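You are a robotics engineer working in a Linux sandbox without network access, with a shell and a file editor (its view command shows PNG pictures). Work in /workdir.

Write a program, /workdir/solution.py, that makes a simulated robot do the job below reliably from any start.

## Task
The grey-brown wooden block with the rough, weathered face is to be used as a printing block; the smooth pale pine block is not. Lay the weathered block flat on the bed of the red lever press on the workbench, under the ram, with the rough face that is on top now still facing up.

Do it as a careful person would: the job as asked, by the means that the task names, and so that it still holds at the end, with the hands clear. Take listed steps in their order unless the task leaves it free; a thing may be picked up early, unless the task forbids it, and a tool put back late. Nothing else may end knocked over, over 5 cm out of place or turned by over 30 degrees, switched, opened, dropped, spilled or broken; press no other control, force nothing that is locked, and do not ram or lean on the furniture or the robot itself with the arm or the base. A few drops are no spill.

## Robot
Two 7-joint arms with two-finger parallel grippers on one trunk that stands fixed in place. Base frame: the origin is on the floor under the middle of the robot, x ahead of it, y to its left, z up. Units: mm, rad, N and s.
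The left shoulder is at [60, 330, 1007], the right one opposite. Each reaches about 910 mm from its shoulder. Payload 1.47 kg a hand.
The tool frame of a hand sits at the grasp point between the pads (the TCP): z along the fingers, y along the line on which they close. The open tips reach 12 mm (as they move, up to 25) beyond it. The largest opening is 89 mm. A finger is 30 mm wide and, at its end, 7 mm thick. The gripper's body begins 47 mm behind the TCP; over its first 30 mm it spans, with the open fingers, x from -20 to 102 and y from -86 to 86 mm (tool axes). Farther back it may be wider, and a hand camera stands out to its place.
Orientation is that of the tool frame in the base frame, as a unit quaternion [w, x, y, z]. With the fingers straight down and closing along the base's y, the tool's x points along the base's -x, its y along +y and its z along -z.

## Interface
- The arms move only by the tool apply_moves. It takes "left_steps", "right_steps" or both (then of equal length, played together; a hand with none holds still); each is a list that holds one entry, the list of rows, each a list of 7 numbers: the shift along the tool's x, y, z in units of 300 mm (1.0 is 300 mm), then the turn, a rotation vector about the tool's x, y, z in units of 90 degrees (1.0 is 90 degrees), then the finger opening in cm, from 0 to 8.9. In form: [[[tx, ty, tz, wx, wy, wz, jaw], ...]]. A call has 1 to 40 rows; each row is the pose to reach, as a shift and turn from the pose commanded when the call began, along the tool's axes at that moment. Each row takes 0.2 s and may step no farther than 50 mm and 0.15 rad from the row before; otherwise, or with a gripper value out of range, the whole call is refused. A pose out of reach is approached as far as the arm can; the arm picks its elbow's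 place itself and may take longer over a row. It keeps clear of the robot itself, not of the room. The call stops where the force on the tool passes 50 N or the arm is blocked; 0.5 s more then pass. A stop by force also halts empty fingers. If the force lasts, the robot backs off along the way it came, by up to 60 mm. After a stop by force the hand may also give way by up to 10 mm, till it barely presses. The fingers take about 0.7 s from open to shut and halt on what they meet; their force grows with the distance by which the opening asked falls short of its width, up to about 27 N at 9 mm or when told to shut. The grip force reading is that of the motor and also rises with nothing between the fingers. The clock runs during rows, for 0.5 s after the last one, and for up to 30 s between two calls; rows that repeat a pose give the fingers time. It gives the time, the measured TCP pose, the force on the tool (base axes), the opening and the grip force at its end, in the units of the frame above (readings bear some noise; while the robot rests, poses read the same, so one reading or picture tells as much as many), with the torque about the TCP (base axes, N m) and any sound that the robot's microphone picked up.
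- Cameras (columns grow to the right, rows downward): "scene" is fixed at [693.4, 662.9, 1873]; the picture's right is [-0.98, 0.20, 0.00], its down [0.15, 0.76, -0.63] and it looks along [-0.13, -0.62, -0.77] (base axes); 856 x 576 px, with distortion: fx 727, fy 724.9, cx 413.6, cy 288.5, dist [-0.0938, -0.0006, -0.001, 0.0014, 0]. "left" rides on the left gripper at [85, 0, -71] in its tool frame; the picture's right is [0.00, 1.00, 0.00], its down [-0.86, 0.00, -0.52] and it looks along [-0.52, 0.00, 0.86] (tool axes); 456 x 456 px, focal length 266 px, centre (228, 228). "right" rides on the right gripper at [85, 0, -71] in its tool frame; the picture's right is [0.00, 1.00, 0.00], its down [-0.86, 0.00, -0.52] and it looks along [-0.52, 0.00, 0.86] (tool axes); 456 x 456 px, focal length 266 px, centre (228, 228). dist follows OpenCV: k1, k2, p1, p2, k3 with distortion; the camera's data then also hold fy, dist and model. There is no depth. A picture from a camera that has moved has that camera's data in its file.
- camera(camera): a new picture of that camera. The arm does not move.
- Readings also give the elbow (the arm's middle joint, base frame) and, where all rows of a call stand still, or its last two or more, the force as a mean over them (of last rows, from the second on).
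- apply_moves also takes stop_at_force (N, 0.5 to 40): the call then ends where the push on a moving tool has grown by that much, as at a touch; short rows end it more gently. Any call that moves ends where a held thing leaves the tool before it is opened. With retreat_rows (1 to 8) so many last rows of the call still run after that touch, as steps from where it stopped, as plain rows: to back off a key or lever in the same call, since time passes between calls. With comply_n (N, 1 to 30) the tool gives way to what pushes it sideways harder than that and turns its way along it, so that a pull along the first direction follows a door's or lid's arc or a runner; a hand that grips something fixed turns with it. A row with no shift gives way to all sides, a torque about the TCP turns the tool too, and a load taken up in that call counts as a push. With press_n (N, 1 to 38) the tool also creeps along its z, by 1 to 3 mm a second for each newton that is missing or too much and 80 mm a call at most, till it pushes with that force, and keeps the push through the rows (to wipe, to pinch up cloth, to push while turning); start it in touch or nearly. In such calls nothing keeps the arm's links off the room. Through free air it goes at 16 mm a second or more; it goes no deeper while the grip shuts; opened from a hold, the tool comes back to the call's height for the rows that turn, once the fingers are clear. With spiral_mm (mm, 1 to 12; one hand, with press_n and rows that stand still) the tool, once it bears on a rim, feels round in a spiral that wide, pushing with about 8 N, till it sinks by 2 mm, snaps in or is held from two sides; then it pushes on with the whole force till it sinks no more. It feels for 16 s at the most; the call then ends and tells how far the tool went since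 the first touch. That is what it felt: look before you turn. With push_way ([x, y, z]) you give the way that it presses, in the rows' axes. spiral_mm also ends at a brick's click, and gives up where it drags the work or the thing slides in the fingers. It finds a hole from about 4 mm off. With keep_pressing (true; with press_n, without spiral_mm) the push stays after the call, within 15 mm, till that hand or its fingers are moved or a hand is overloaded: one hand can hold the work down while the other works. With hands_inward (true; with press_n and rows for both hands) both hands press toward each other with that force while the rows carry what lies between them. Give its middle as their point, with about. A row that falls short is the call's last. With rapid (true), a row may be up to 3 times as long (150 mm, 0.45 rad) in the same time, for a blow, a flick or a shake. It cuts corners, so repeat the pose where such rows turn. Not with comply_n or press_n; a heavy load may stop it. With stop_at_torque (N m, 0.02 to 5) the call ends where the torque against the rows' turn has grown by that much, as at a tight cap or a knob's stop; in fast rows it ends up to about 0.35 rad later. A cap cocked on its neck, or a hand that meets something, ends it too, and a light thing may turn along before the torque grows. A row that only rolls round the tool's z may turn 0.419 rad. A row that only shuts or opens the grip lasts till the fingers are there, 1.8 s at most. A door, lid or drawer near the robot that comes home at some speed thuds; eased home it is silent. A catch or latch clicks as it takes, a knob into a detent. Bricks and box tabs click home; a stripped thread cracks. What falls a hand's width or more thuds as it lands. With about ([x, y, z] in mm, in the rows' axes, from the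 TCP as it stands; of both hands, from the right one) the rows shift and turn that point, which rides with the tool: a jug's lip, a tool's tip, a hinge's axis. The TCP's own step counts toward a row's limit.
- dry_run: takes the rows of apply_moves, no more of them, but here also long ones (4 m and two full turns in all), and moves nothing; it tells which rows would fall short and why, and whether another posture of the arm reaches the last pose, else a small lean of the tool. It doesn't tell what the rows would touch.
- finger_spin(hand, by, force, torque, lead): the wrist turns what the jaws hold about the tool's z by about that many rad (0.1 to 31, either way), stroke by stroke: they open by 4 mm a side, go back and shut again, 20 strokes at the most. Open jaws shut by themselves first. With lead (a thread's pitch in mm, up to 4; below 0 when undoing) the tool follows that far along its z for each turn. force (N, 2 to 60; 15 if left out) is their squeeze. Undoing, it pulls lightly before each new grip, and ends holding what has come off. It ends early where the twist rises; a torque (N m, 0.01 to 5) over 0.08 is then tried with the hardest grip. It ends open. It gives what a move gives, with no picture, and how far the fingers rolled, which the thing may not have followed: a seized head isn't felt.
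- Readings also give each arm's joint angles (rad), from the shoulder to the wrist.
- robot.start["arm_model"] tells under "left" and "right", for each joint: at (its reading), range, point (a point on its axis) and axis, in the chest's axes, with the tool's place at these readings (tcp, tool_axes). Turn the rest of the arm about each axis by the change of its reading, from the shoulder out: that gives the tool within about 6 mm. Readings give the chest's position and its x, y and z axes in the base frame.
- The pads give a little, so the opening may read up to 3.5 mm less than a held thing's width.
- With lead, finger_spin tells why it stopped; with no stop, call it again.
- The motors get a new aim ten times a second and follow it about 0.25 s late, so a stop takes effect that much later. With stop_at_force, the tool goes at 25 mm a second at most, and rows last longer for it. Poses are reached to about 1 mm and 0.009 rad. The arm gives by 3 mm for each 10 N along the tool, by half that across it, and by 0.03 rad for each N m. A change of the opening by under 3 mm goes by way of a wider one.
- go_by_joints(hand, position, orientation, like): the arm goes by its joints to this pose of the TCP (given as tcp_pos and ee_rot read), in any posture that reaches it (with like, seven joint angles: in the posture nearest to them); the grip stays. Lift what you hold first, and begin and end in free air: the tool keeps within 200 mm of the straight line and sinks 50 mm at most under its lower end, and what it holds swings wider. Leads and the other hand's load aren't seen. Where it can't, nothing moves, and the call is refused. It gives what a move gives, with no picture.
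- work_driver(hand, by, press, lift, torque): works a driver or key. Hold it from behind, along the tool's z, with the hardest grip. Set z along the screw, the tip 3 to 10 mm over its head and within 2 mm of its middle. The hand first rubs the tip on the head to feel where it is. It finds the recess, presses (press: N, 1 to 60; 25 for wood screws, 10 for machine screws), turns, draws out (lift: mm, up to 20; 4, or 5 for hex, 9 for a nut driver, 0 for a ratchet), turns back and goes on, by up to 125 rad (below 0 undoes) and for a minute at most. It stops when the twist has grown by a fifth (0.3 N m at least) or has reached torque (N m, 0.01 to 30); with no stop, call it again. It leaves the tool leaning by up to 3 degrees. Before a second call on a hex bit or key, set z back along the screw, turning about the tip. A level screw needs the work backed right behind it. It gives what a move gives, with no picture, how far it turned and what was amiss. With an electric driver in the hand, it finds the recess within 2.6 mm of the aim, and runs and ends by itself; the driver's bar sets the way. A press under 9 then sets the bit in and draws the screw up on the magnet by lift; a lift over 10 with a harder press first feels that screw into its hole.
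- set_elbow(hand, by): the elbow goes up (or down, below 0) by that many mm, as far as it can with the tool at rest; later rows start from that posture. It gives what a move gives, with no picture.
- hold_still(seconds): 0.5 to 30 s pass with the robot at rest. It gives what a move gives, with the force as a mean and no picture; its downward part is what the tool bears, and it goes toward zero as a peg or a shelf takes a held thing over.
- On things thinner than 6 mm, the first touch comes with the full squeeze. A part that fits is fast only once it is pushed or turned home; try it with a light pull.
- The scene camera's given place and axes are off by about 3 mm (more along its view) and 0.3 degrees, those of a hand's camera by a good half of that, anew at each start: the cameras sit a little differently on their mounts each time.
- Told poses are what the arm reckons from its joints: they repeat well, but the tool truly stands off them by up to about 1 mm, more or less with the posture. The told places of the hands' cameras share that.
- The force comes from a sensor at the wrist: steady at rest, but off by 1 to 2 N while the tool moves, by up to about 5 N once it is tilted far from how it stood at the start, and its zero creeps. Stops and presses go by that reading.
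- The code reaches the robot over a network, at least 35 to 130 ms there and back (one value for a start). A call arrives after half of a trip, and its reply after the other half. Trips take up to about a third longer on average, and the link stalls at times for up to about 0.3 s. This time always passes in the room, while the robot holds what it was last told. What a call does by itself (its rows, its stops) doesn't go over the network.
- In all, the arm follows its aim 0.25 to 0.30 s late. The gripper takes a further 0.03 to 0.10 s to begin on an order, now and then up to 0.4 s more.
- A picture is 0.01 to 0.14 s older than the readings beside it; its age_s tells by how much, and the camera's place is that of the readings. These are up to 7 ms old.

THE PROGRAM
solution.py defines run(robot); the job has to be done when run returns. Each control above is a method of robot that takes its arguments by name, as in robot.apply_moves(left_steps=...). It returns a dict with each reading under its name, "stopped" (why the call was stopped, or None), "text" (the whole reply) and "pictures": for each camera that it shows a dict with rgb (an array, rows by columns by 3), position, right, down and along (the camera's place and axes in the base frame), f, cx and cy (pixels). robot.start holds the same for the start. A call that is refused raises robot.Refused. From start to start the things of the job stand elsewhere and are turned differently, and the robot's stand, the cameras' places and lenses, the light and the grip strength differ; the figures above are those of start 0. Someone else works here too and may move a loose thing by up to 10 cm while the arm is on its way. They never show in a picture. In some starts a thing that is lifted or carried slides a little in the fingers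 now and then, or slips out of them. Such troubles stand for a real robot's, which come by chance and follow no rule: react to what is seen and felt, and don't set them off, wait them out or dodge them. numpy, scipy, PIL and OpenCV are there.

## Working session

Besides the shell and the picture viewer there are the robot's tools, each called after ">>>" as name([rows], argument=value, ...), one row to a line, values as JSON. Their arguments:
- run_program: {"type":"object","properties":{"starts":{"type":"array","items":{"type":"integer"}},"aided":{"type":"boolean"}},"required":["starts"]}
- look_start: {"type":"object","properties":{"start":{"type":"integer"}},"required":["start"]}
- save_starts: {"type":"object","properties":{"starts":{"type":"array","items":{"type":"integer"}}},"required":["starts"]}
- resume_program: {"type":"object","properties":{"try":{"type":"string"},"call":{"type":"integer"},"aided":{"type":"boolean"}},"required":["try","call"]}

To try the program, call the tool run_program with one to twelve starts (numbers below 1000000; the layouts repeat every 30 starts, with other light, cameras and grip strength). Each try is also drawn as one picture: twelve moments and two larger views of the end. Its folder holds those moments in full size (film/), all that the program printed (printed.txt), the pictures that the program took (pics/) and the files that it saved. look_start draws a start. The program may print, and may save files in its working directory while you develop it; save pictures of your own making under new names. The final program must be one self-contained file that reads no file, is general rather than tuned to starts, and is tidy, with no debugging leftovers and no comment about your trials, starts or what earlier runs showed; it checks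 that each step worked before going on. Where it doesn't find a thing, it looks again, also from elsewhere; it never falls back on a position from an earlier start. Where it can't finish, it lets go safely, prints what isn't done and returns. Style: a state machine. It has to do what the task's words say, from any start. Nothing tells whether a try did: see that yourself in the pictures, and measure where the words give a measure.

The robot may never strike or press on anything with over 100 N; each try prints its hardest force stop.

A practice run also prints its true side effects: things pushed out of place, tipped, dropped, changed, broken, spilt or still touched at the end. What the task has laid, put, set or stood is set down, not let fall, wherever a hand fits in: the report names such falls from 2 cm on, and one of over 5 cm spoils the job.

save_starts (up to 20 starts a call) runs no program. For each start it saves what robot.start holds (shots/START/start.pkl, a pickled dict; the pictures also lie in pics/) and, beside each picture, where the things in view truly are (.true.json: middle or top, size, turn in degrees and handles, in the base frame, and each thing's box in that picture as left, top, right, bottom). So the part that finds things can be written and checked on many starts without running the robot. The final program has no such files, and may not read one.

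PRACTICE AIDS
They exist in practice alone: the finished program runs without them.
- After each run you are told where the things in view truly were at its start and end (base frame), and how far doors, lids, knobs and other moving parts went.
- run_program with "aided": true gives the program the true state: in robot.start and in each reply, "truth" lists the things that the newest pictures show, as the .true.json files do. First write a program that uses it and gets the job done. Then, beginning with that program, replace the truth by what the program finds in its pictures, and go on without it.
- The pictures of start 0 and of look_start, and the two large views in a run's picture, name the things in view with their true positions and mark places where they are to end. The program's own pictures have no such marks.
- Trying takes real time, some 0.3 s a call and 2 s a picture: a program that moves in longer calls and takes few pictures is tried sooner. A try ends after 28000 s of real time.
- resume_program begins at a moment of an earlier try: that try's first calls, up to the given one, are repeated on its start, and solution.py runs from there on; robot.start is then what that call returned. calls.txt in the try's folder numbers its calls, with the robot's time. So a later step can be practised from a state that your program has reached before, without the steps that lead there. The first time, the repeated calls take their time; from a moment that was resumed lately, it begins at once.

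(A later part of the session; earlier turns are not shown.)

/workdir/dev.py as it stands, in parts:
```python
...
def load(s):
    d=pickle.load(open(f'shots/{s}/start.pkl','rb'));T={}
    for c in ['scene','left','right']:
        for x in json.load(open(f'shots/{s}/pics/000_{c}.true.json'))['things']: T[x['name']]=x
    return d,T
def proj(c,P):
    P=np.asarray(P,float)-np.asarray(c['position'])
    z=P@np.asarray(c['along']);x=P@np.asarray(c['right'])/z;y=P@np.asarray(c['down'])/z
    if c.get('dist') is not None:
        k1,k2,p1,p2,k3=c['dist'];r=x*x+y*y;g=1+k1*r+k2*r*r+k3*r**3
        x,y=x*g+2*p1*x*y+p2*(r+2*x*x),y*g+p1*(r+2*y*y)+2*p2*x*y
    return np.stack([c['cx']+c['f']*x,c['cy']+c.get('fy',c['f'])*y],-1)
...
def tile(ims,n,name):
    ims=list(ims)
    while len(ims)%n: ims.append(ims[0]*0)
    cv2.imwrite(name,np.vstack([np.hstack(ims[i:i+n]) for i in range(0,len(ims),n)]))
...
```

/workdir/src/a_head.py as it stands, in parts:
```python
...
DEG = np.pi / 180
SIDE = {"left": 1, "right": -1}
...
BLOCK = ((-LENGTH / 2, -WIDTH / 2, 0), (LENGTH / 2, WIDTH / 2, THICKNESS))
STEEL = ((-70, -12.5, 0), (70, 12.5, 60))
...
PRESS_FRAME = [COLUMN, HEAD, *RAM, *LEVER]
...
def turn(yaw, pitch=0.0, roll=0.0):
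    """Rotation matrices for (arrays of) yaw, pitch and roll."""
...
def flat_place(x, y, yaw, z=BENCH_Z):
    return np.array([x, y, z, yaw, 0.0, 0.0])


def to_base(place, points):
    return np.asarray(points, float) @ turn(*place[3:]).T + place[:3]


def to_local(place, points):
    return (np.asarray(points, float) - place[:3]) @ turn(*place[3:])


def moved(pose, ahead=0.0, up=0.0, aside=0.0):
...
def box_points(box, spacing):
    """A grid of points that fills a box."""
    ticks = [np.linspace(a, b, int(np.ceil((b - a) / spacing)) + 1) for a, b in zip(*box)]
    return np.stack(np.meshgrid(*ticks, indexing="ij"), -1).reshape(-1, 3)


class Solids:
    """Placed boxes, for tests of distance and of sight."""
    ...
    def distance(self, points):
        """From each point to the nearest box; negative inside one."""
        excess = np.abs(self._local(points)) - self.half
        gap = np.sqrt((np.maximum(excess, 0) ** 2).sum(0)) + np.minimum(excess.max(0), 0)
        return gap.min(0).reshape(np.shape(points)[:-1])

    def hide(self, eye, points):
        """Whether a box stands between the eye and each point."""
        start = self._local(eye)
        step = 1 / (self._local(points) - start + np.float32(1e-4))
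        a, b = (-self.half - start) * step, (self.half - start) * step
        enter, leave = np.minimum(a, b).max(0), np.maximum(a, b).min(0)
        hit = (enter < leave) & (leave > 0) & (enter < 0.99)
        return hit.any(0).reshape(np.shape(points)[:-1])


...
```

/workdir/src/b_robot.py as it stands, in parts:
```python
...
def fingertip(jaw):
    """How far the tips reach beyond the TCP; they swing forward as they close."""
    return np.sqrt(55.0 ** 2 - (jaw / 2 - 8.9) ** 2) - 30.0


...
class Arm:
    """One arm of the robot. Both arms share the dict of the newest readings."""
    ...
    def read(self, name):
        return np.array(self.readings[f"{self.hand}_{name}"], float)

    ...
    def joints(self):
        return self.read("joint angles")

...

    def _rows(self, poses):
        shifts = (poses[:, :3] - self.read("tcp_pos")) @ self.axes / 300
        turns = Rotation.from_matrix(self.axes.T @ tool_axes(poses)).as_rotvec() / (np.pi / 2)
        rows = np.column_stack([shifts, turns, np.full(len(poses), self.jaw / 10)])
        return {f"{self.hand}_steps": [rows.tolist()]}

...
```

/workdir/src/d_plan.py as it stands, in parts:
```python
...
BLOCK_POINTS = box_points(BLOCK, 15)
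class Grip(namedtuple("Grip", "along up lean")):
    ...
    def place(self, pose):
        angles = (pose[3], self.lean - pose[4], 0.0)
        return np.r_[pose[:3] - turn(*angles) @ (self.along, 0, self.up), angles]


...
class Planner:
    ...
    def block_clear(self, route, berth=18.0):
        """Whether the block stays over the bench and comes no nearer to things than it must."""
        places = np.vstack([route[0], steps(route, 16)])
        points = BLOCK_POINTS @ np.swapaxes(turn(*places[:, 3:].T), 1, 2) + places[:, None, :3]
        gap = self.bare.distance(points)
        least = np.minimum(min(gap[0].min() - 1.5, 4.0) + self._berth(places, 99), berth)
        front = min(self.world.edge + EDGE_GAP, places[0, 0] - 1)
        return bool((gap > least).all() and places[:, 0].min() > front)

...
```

View /workdir/start0/pics/000_scene.png

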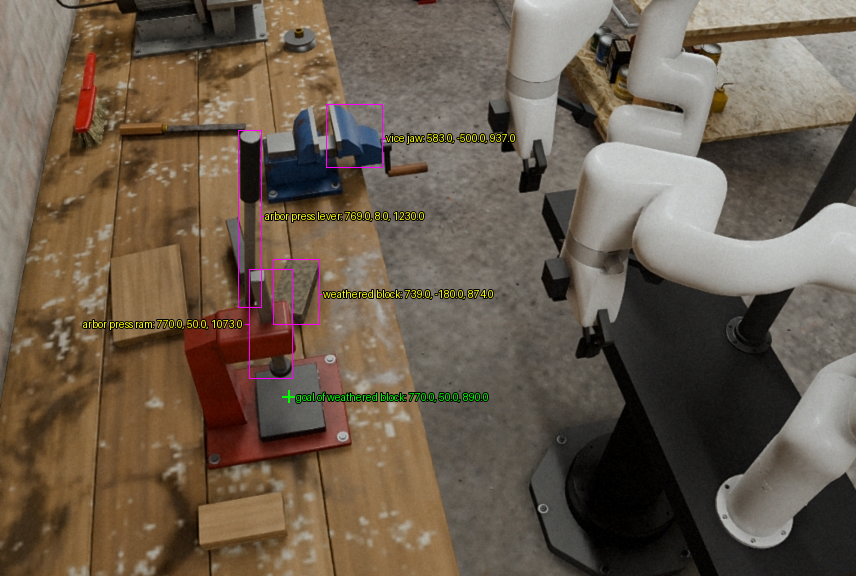

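```bash
cd /workdir && cat src/t1.py && python -c "
from dev import *
ims=[]
for s in range(10):
    L=pickle.load(open(f'runs/003_start{s}/log.pkl','rb'))
    if s==0:
        for l in L: print(l[0],l[1],l[2].keys())
        print(L[-1][4])
    for l in L:
        if l[1]!='scene': ims.append(cv2.resize(l[2]['rgb'][:,:,::-1],(380,380),interpolation=cv2.INTER_AREA))
tile(ims,4,'pics/a.png');print(len(ims))
"
```

```text
import pickle
def run(robot):
    rd=dict(robot.start); A={h:Arm(robot,h,rd) for h in SIDE}; T={}; log=[]
    def upd(r):
        for x in r.get('truth',[]): T[x['name']]=x
    upd(robot.start)
    def snap(tag,cams):
        for c in cams:
            r=robot.camera(camera=c); upd(r)
            log.append((tag,c,r['pictures'][c],{k:v for k,v in rd.items() if k not in('pictures','text')},dict(T)))
    def say(t,a): print(t,rd['clock'],rd['stopped'],np.round(a.pose[:3],1),np.round(a.pose[3:]/DEG,1),a.read('finger_gap'),a.read('grasp_force'),a.read('wrist_force'),a.read('moment'),a.joints,a.read('elbow'))
    def blk():
        b=T['weathered block']; print('   block',b['centre'],b['yaw'],b['tilt']); return flat_place(*b['centre'][:2],b['yaw']*DEG)
    X,Y,_=T['arbor press bed']['top']
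    A['left'].move([np.array([X-210,Y+80,1190,10*DEG,10*DEG])],FAST);say('look',A['left'])
    A['right'].move([np.array([X-210,Y-290,1190,-8*DEG,10*DEG])],FAST);say('look',A['right'])
    snap('survey',['left','right','scene']); print(r.keys() if 0 else '')
    pickle.dump(log,open('log.pkl','wb'))
survey left dict_keys(['position', 'right', 'down', 'along', 'f', 'cx', 'cy', 'age_s', 'rgb'])
survey right dict_keys(['position', 'right', 'down', 'along', 'f', 'cx', 'cy', 'age_s', 'rgb'])
survey scene dict_keys(['position', 'right', 'down', 'along', 'f', 'cx', 'cy', 'fy', 'dist', 'model', 'age_s', 'rgb'])
{'weathered block': {'name': 'weathered block', 'centre': [739.0, -180.0, 874.0], 'size': [120.0, 58.0, 28.0], 'yaw': 70.0, 'tilt': 0, 'foot_top_z': [860.0, 888.0]}, 'arbor press bed': {'name': 'arbor press bed', 'top': [770.0, 50.0, 890.0], 'size': [116.0, 96.0], 'yaw': -90.0}, 'arbor press ram': {'name': 'arbor press ram', 'centre': [770.0, 50.0, 1073.0], 'moves': 'slides', 'axis': [0.0, 0.0, -1.0], 'now': -0.0, 'shut_open': [0.0, 65.0]}, 'arbor press lever': {'name': 'arbor press lever', 'centre': [769.0, 8.0, 1230.0], 'handles': [[753.0, 8.0, 1324.0]], 'moves': 'turns', 'axis': [0.0, -1.0, 0.0], 'pivot': [796.0, 8.0, 1073.0], 'now': -0.0, 'shut_open': [0.0, 80.0]}, 'vice jaw': {'name': 'vice jaw', 'centre': [583.0, -500.0, 937.0], 'moves': 'slides', 'axis': [1.0, 0.0, 0.0], 'now': 0.0, 'shut_open': [0.0, 33.0]}, 'steel block': {'name': 'steel block', 'centre': [827.0, -270.0, 890.0], 'size': [140.0, 25.0, 60.0], 'yaw': 98.0, 'tilt': 0, 'foot_top_z': [860.0, 920.0]}, 'vice handle': {'name': 'vice handle', 'centre': [491.0, -500.0, 859.0], 'handles': [[465.0, -500.0, 835.0]], 'moves': 'turns', 'axis': [1.0, 0.0, 0.0], 'pivot': [527.0, -500.0, 910.0], 'now': 0.0, 'shut_open':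 [0.0, 1980.0]}, 'eyelet press lever': {'name': 'eyelet press lever', 'centre': [754.0, 508.0, 1118.0], 'handles': [[743.0, 508.0, 1186.0]], 'moves': 'turns', 'axis': [0.0, -1.0, 0.0], 'pivot': [776.0, 508.0, 994.0], 'now': -0.0, 'shut_open': [0.0, 70.0]}, 'pine offcut': {'name': 'pine offcut', 'centre': [857.0, 230.0, 874.0], 'size': [120.0, 58.0, 28.0], 'yaw': -180.0, 'tilt': 0, 'foot_top_z': [860.0, 888.0]}}
20
```

View /workdir/pics/a.png

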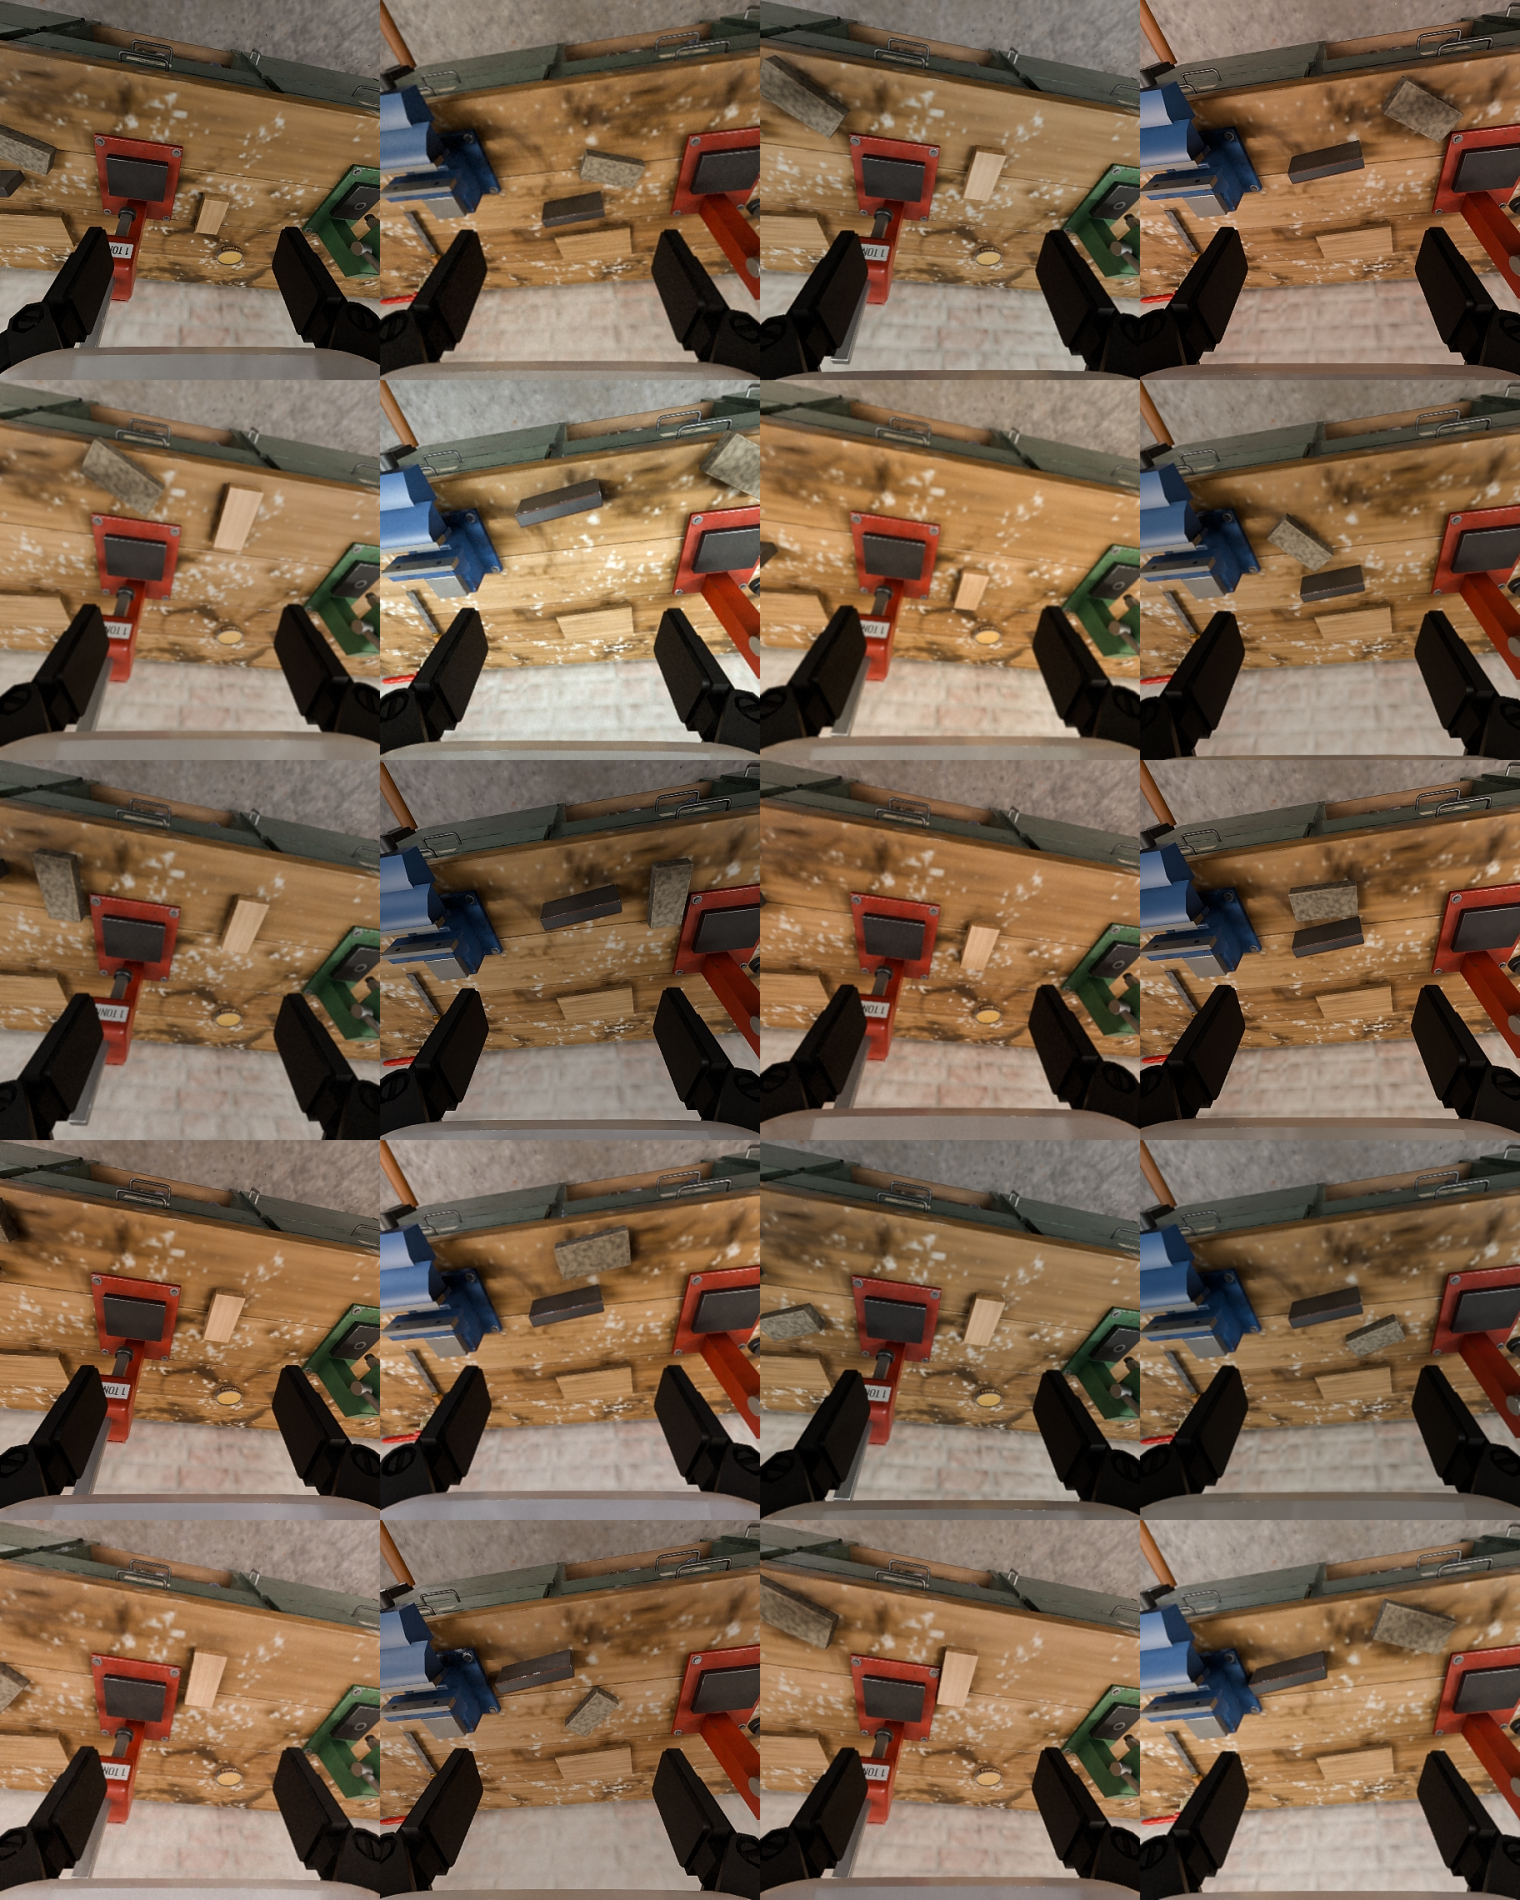

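```bash
cd /workdir && cat > data.py <<'EOF'
from dev import *
import glob
def sets():
    """(name, {cam: picture}, readings, truth)"""
    out=[]
    for s in range(20):
        d,T=load(s); out.append((f'shot{s}',d['pictures'],d,T))
    for f in sorted(glob.glob('runs/00[345]_*/log.pkl')):
        L=pickle.load(open(f,'rb'));G={}
        for tag,cam,p,rd,T in L:
            g=G.setdefault(tag,[{},None,None]);g[0][cam]=p;g[1]=rd;g[2]=T
        for tag,g in G.items(): out.append((f.split('/')[1]+':'+tag,*g))
    return out
EOF
cat > c1.py <<'EOF'
from data import *
exec(''.join(open('src/'+f).read() for f in ['a_head.py','b_robot.py']))
import collections
R=collections.defaultdict(list)
def samp(c,P,hide=None):
    uv=proj(c,P);h,w=c['rgb'].shape[:2]
    ok=(uv[:,0]>0)&(uv[:,0]<w-1)&(uv[:,1]>0)&(uv[:,1]<(h-1 if w>500 else 265))&((P-c['position'])@np.array(c['along'])>0)
    if hide is not None: ok&=~hide.hide(np.array(c['position']),P)
    if ok.mean()<(.6 if len(P)<900 else .03): return None
    px=c['rgb'][uv[ok,1].astype(int),uv[ok,0].astype(int)].astype(float)
    l=np.log(px+8);f=np.c_[l[:,1],l[:,0]-l[:,1],l[:,1]-l[:,2]]
    return np.r_[np.median(f,0),np.std(f[:,0])]
for name,P,rd,T in sets():
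    if not(name.startswith('shot') or 'survey' in name or 'hover' in name) or 'arbor press bed' not in T: continue
    X,Y,_=T['arbor press bed']['top'];pr=flat_place(X,Y,0);H=Solids([(pr,b) for b in PRESS_FRAME])
    for cam,c in P.items():
        ref=samp(c,to_base(pr,box_points(((-190,-450,0),(200,400,0)),12)),H)
        if ref is None: continue
        k=('scene' if cam=='scene' else 'hand')
        R['bench',k].append(ref)
        for n,b in (('weathered block',BLOCK),('steel block',STEEL),('pine offcut',BLOCK)):
            if n not in T: continue
            pl=flat_place(*T[n]['centre'][:2],T[n]['yaw']*DEG);b=np.array(b,float);b[0,:2]+=4;b[1,:2]-=4;b[0,2]=b[1,2]
            v=samp(c,to_base(pl,box_points(b,4)),H)
            if v is not None: R[n,k].append(np.r_[v[:3]-ref[:3],v[3]])
        for n,b in (('bed',((-45,-55,30),(45,55,30))),('plate',((-82,-50,14),(-56,50,14)))):
            v=samp(c,to_base(pr,box_points(b,5)),H)
            if v is not None: R[n,k].append(np.r_[v[:3]-ref[:3],v[3]]); R[n+'abs',k].append(v)
np.set_printoptions(precision=2,suppress=True,linewidth=200)
for k in sorted(R):
    a=np.array(R[k]);print(k,len(a),'min',a.min(0),'med',np.median(a,0),'max',a.max(0))
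EOF
python c1.py
```

```text
('bed', 'hand') 27 min [-0.94 -0.22 -0.37  0.09] med [-0.64 -0.17 -0.3   0.15] max [-0.44 -0.11 -0.2   0.25]
('bed', 'scene') 36 min [-0.79 -0.26 -0.44  0.09] med [-0.06 -0.2  -0.26  0.16] max [ 0.64 -0.14 -0.18  0.52]
('bedabs', 'hand') 27 min [3.76 0.01 0.02 0.09] med [3.99 0.11 0.08 0.15] max [4.5  0.19 0.15 0.25]
('bedabs', 'scene') 36 min [ 3.99 -0.05 -0.03  0.09] med [4.78 0.03 0.03 0.16] max [5.26 0.12 0.11 0.52]
('bench', 'hand') 48 min [4.33 0.17 0.23 0.12] med [4.77 0.28 0.39 0.39] max [5.08 0.35 0.49 0.53]
('bench', 'scene') 36 min [4.57 0.14 0.14 0.34] med [4.84 0.24 0.3  0.44] max [5.1  0.32 0.46 0.62]
('pine offcut', 'hand') 9 min [ 0.28 -0.12 -0.24  0.02] med [ 0.35 -0.1  -0.16  0.03] max [ 0.41 -0.07 -0.15  0.07]
('pine offcut', 'scene') 13 min [ 0.2  -0.11 -0.19  0.01] med [ 0.3  -0.06 -0.09  0.11] max [ 0.4  -0.02  0.01  0.58]
('plate', 'hand') 27 min [-0.84  0.6  -0.18  0.07] med [-0.62  0.69 -0.03  0.11] max [-0.51  0.73  0.08  0.32]
('plate', 'scene') 36 min [-0.76 -0.26 -0.44  0.02] med [-0.02  0.1  -0.2   0.07] max [0.65 0.67 0.01 0.33]
('plateabs', 'hand') 27 min [3.76 0.79 0.2  0.07] med [4.04 0.96 0.36 0.11] max [4.56 1.06 0.52 0.32]
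('plateabs', 'scene') 36 min [ 4.01  0.02 -0.02  0.02] med [4.87 0.32 0.08 0.07] max [5.27 0.9  0.33 0.33]
('steel block', 'hand') 10 min [-0.49 -0.26 -0.39  0.09] med [-0.38 -0.21 -0.34  0.12] max [-0.34 -0.16 -0.29  0.22]
('steel block', 'scene') 28 min [-0.6  -0.26 -0.37  0.01] med [ 0.16 -0.2  -0.25  0.37] max [ 0.58 -0.14 -0.19  0.63]
('weathered block', 'hand') 23 min [-0.3  -0.18 -0.25  0.08] med [ 0.13 -0.16 -0.2   0.11] max [ 0.27 -0.09 -0.09  0.22]
('weathered block', 'scene') 36 min [-0.31 -0.16 -0.22  0.06] med [-0.02 -0.11 -0.1   0.12] max [ 0.11 -0.08 -0.04  0.55]
```

```bash
cd /workdir && python -c "
from data import *
ims=[]
for name,P,rd,T in sets():
    if name.startswith('004') or name.startswith('005'):
        for c in P:
            if c!='scene':
                im=cv2.resize(P[c]['rgb'][:,:,::-1],(300,300),interpolation=cv2.INTER_AREA);cv2.putText(im,name[9:]+' '+c[0]+' t%d'%T['weathered block']['tilt'],(5,18),0,.55,(0,255,0),2);ims.append(im)
tile(ims,6,'pics/a.png');print(len(ims))
"
```

```text
33
```

View /workdir/pics/a.png

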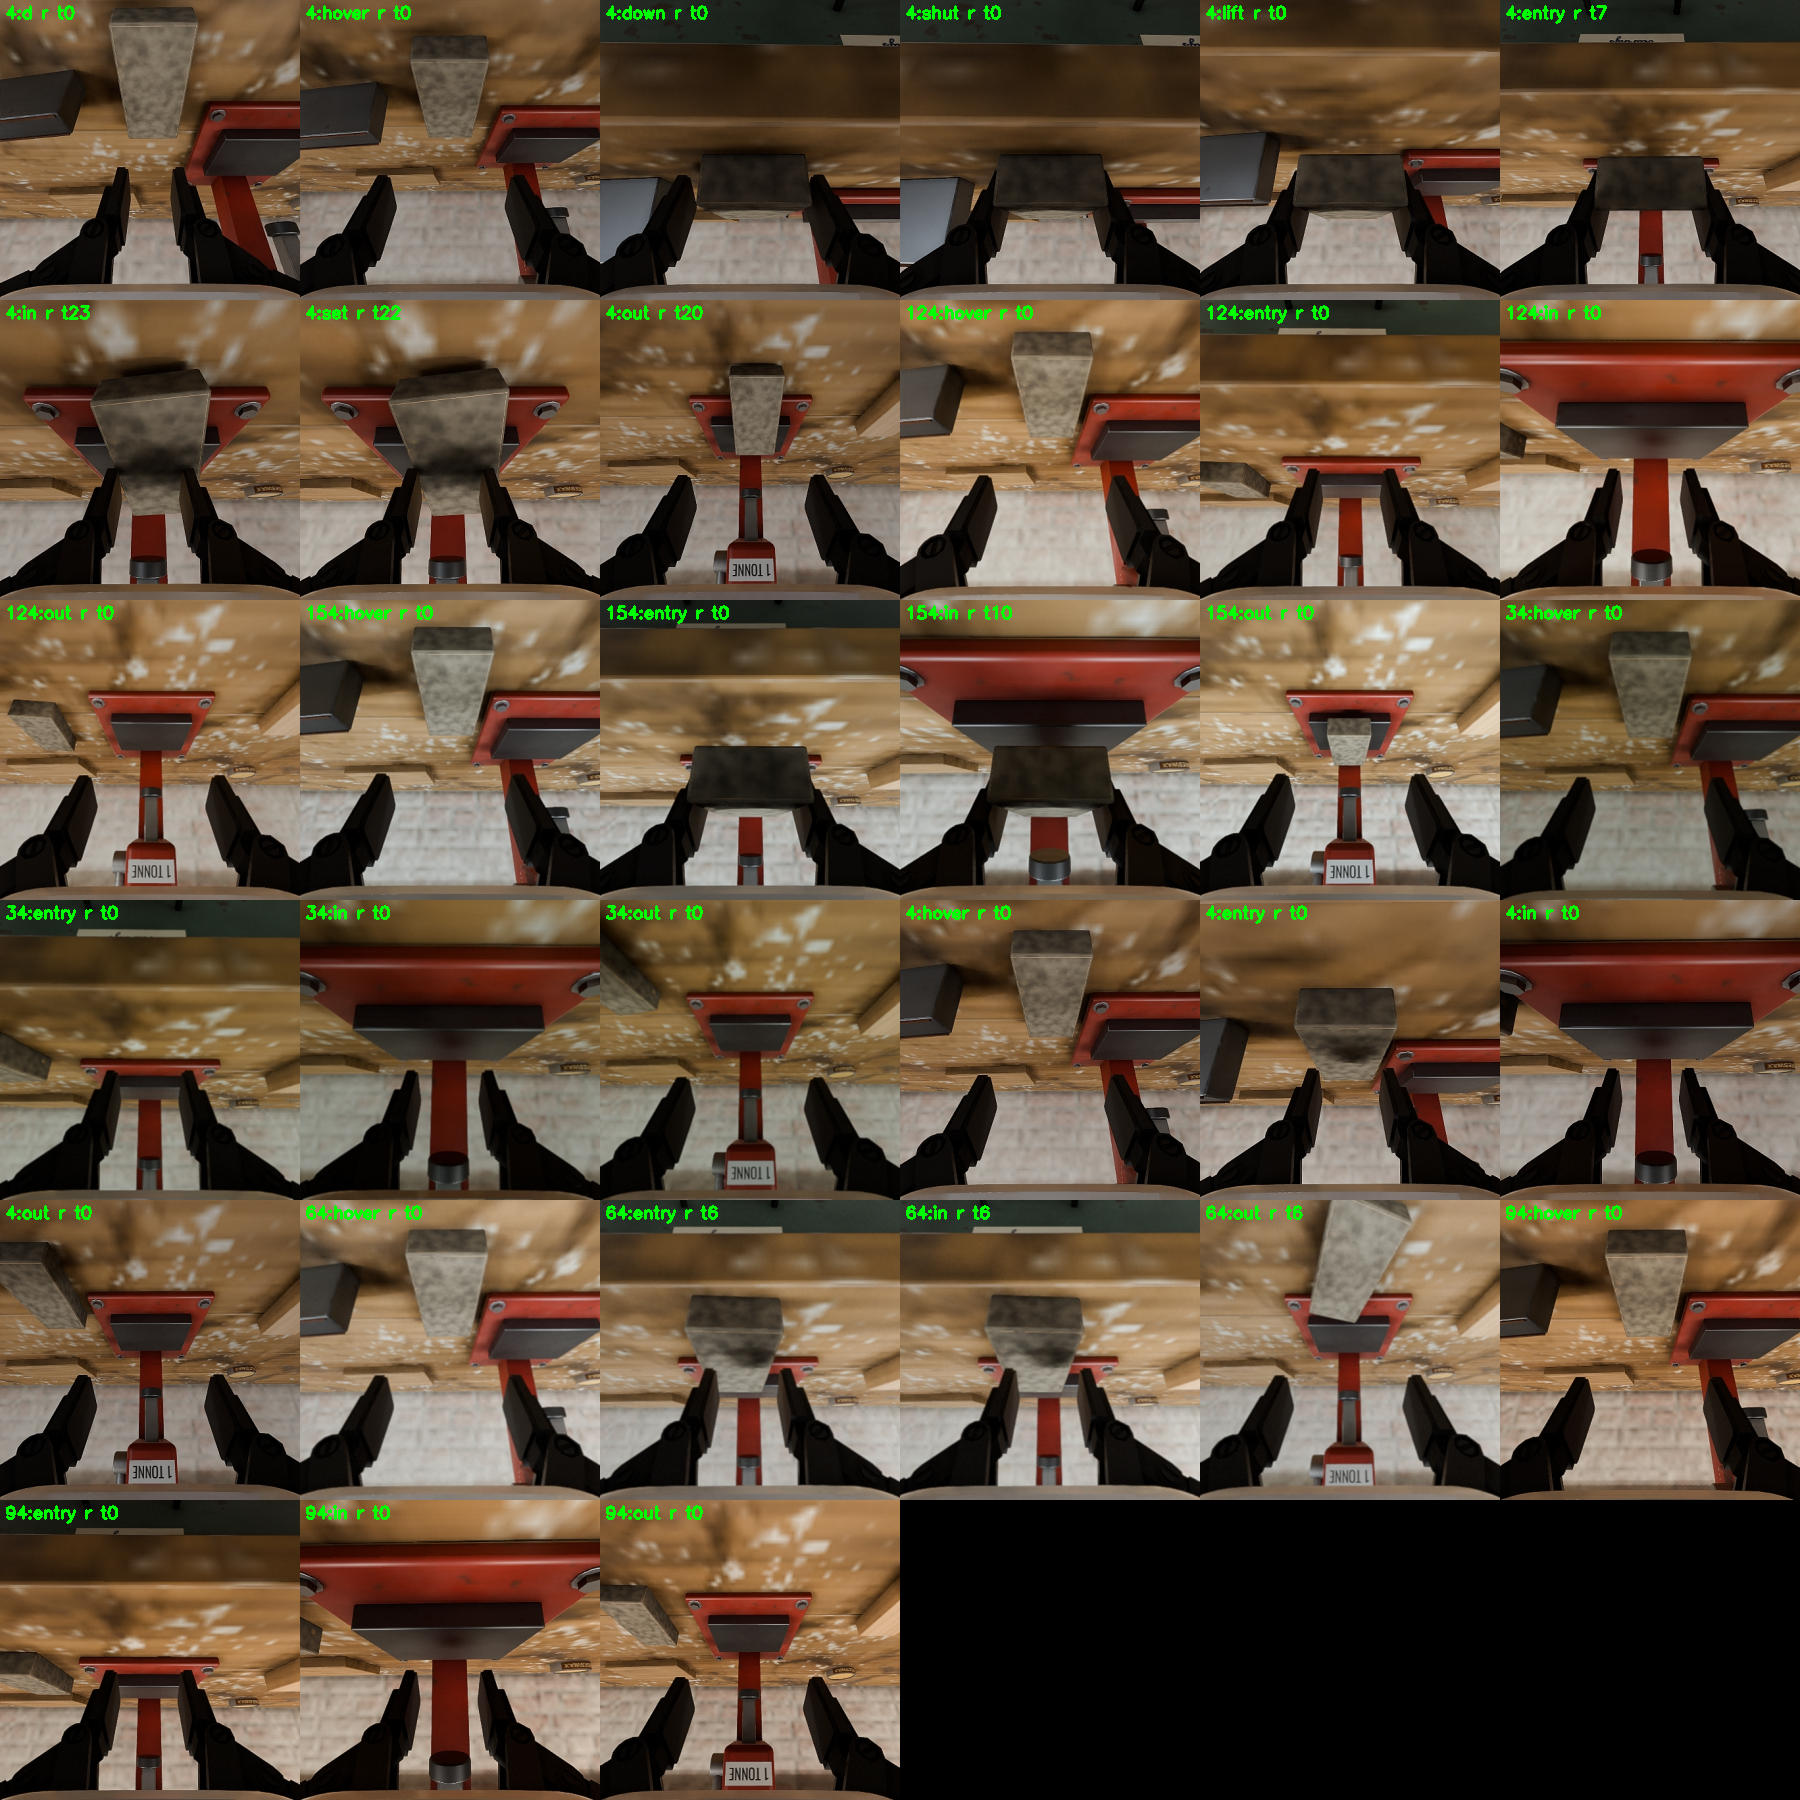

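```bash
cd /workdir && python - <<'EOF'
import re
s=open('src/a_head.py').read()
s=s.replace("hit = (enter < leave) & (leave > 0) & (enter < 0.99)","hit = (enter < leave) & (enter > 0) & (enter < 0.99)")
s=s.replace('''def to_base(place, points):
    return np.asarray(points, float) @ turn(*place[3:]).T + place[:3]
''','''def to_base(place, points):
    return np.asarray(points, float) @ turn(*place[3:]).T + place[:3]


def at_places(places, points):
    """Points of a thing's frame in the base frame, for each place."""
    return points @ np.swapaxes(turn(*places[:, 3:].T), 1, 2) + places[:, None, :3]
''')
open('src/a_head.py','w').write(s)
s=open('src/d_plan.py').read()
s=s.replace('''        points = BLOCK_POINTS @ np.swapaxes(turn(*places[:, 3:].T), 1, 2) + places[:, None, :3]
        gap = self.bare.distance(points)
''','''        gap = self.bare.distance(at_places(places, BLOCK_POINTS))
''')
open('src/d_plan.py','w').write(s)
s=open('src/b_robot.py').read()
s=s.replace('''    def _rows(self, poses):''','''    def parts(self):
        """Placed boxes that cover the hand and the forearm as they stand now."""
        pose, y = self.pose, self.read("finger_gap") / 2
        tip = fingertip(2 * y)
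        finger = [((-16, y, tip - 46), (16, y + 15, tip + 1)),
                  ((-16, y + 2, tip - 90), (16, y + 45, tip - 46))]
        hand = [*finger, *(np.multiply(box, (1, -1, 1)) for box in finger),
                ((-23, -55, -90), (23, 55, -43)), ((-50, -55, -255), (44, 55, -70)),
                ((44, -21, -110), (112, 21, -60))]
        tool = np.r_[pose[:4], np.pi - pose[4], 0]
        forearm = self.chain.forearm(self.joints[None])[0]
        return ([(tool, box) for box in hand]
                + [(np.r_[middle, 0, 0, 0], ((-45,) * 3, (45,) * 3)) for middle in forearm])

    def _rows(self, poses):''')
open('src/b_robot.py','w').write(s)
EOF
cat > c2.py <<'EOF'
from data import *
exec(''.join(open('src/'+f).read() for f in ['a_head.py','b_robot.py']))
class Fake: pass
ims=[]
for name,P,rd,T in sets():
    if name not in('shot0','005_start154:in','003_start3:survey','005_start34:hover'): continue
    import re
    f=Fake();f.start=load(int(re.search(r'(?:shot|start)(\d+)',name).group(1))%30)[0];f.start.update({k:rd[k] for k in('chest axes','chest position') if k in rd})
    c=P['scene'];im=c['rgb'][:,:,::-1].copy()
    for h in SIDE:
        a=Arm(f,h,rd)
        for p in a.chain.forearm(a.joints[None])[0]:
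            cv2.circle(im,tuple(proj(c,p).astype(int)),int(50*c['f']/((p-c['position'])@np.array(c['along']))),(0,255,0),1)
    ims.append(im)
tile(ims,2,'pics/a.png')
EOF
python c2.py
```

```text
(no output)
```

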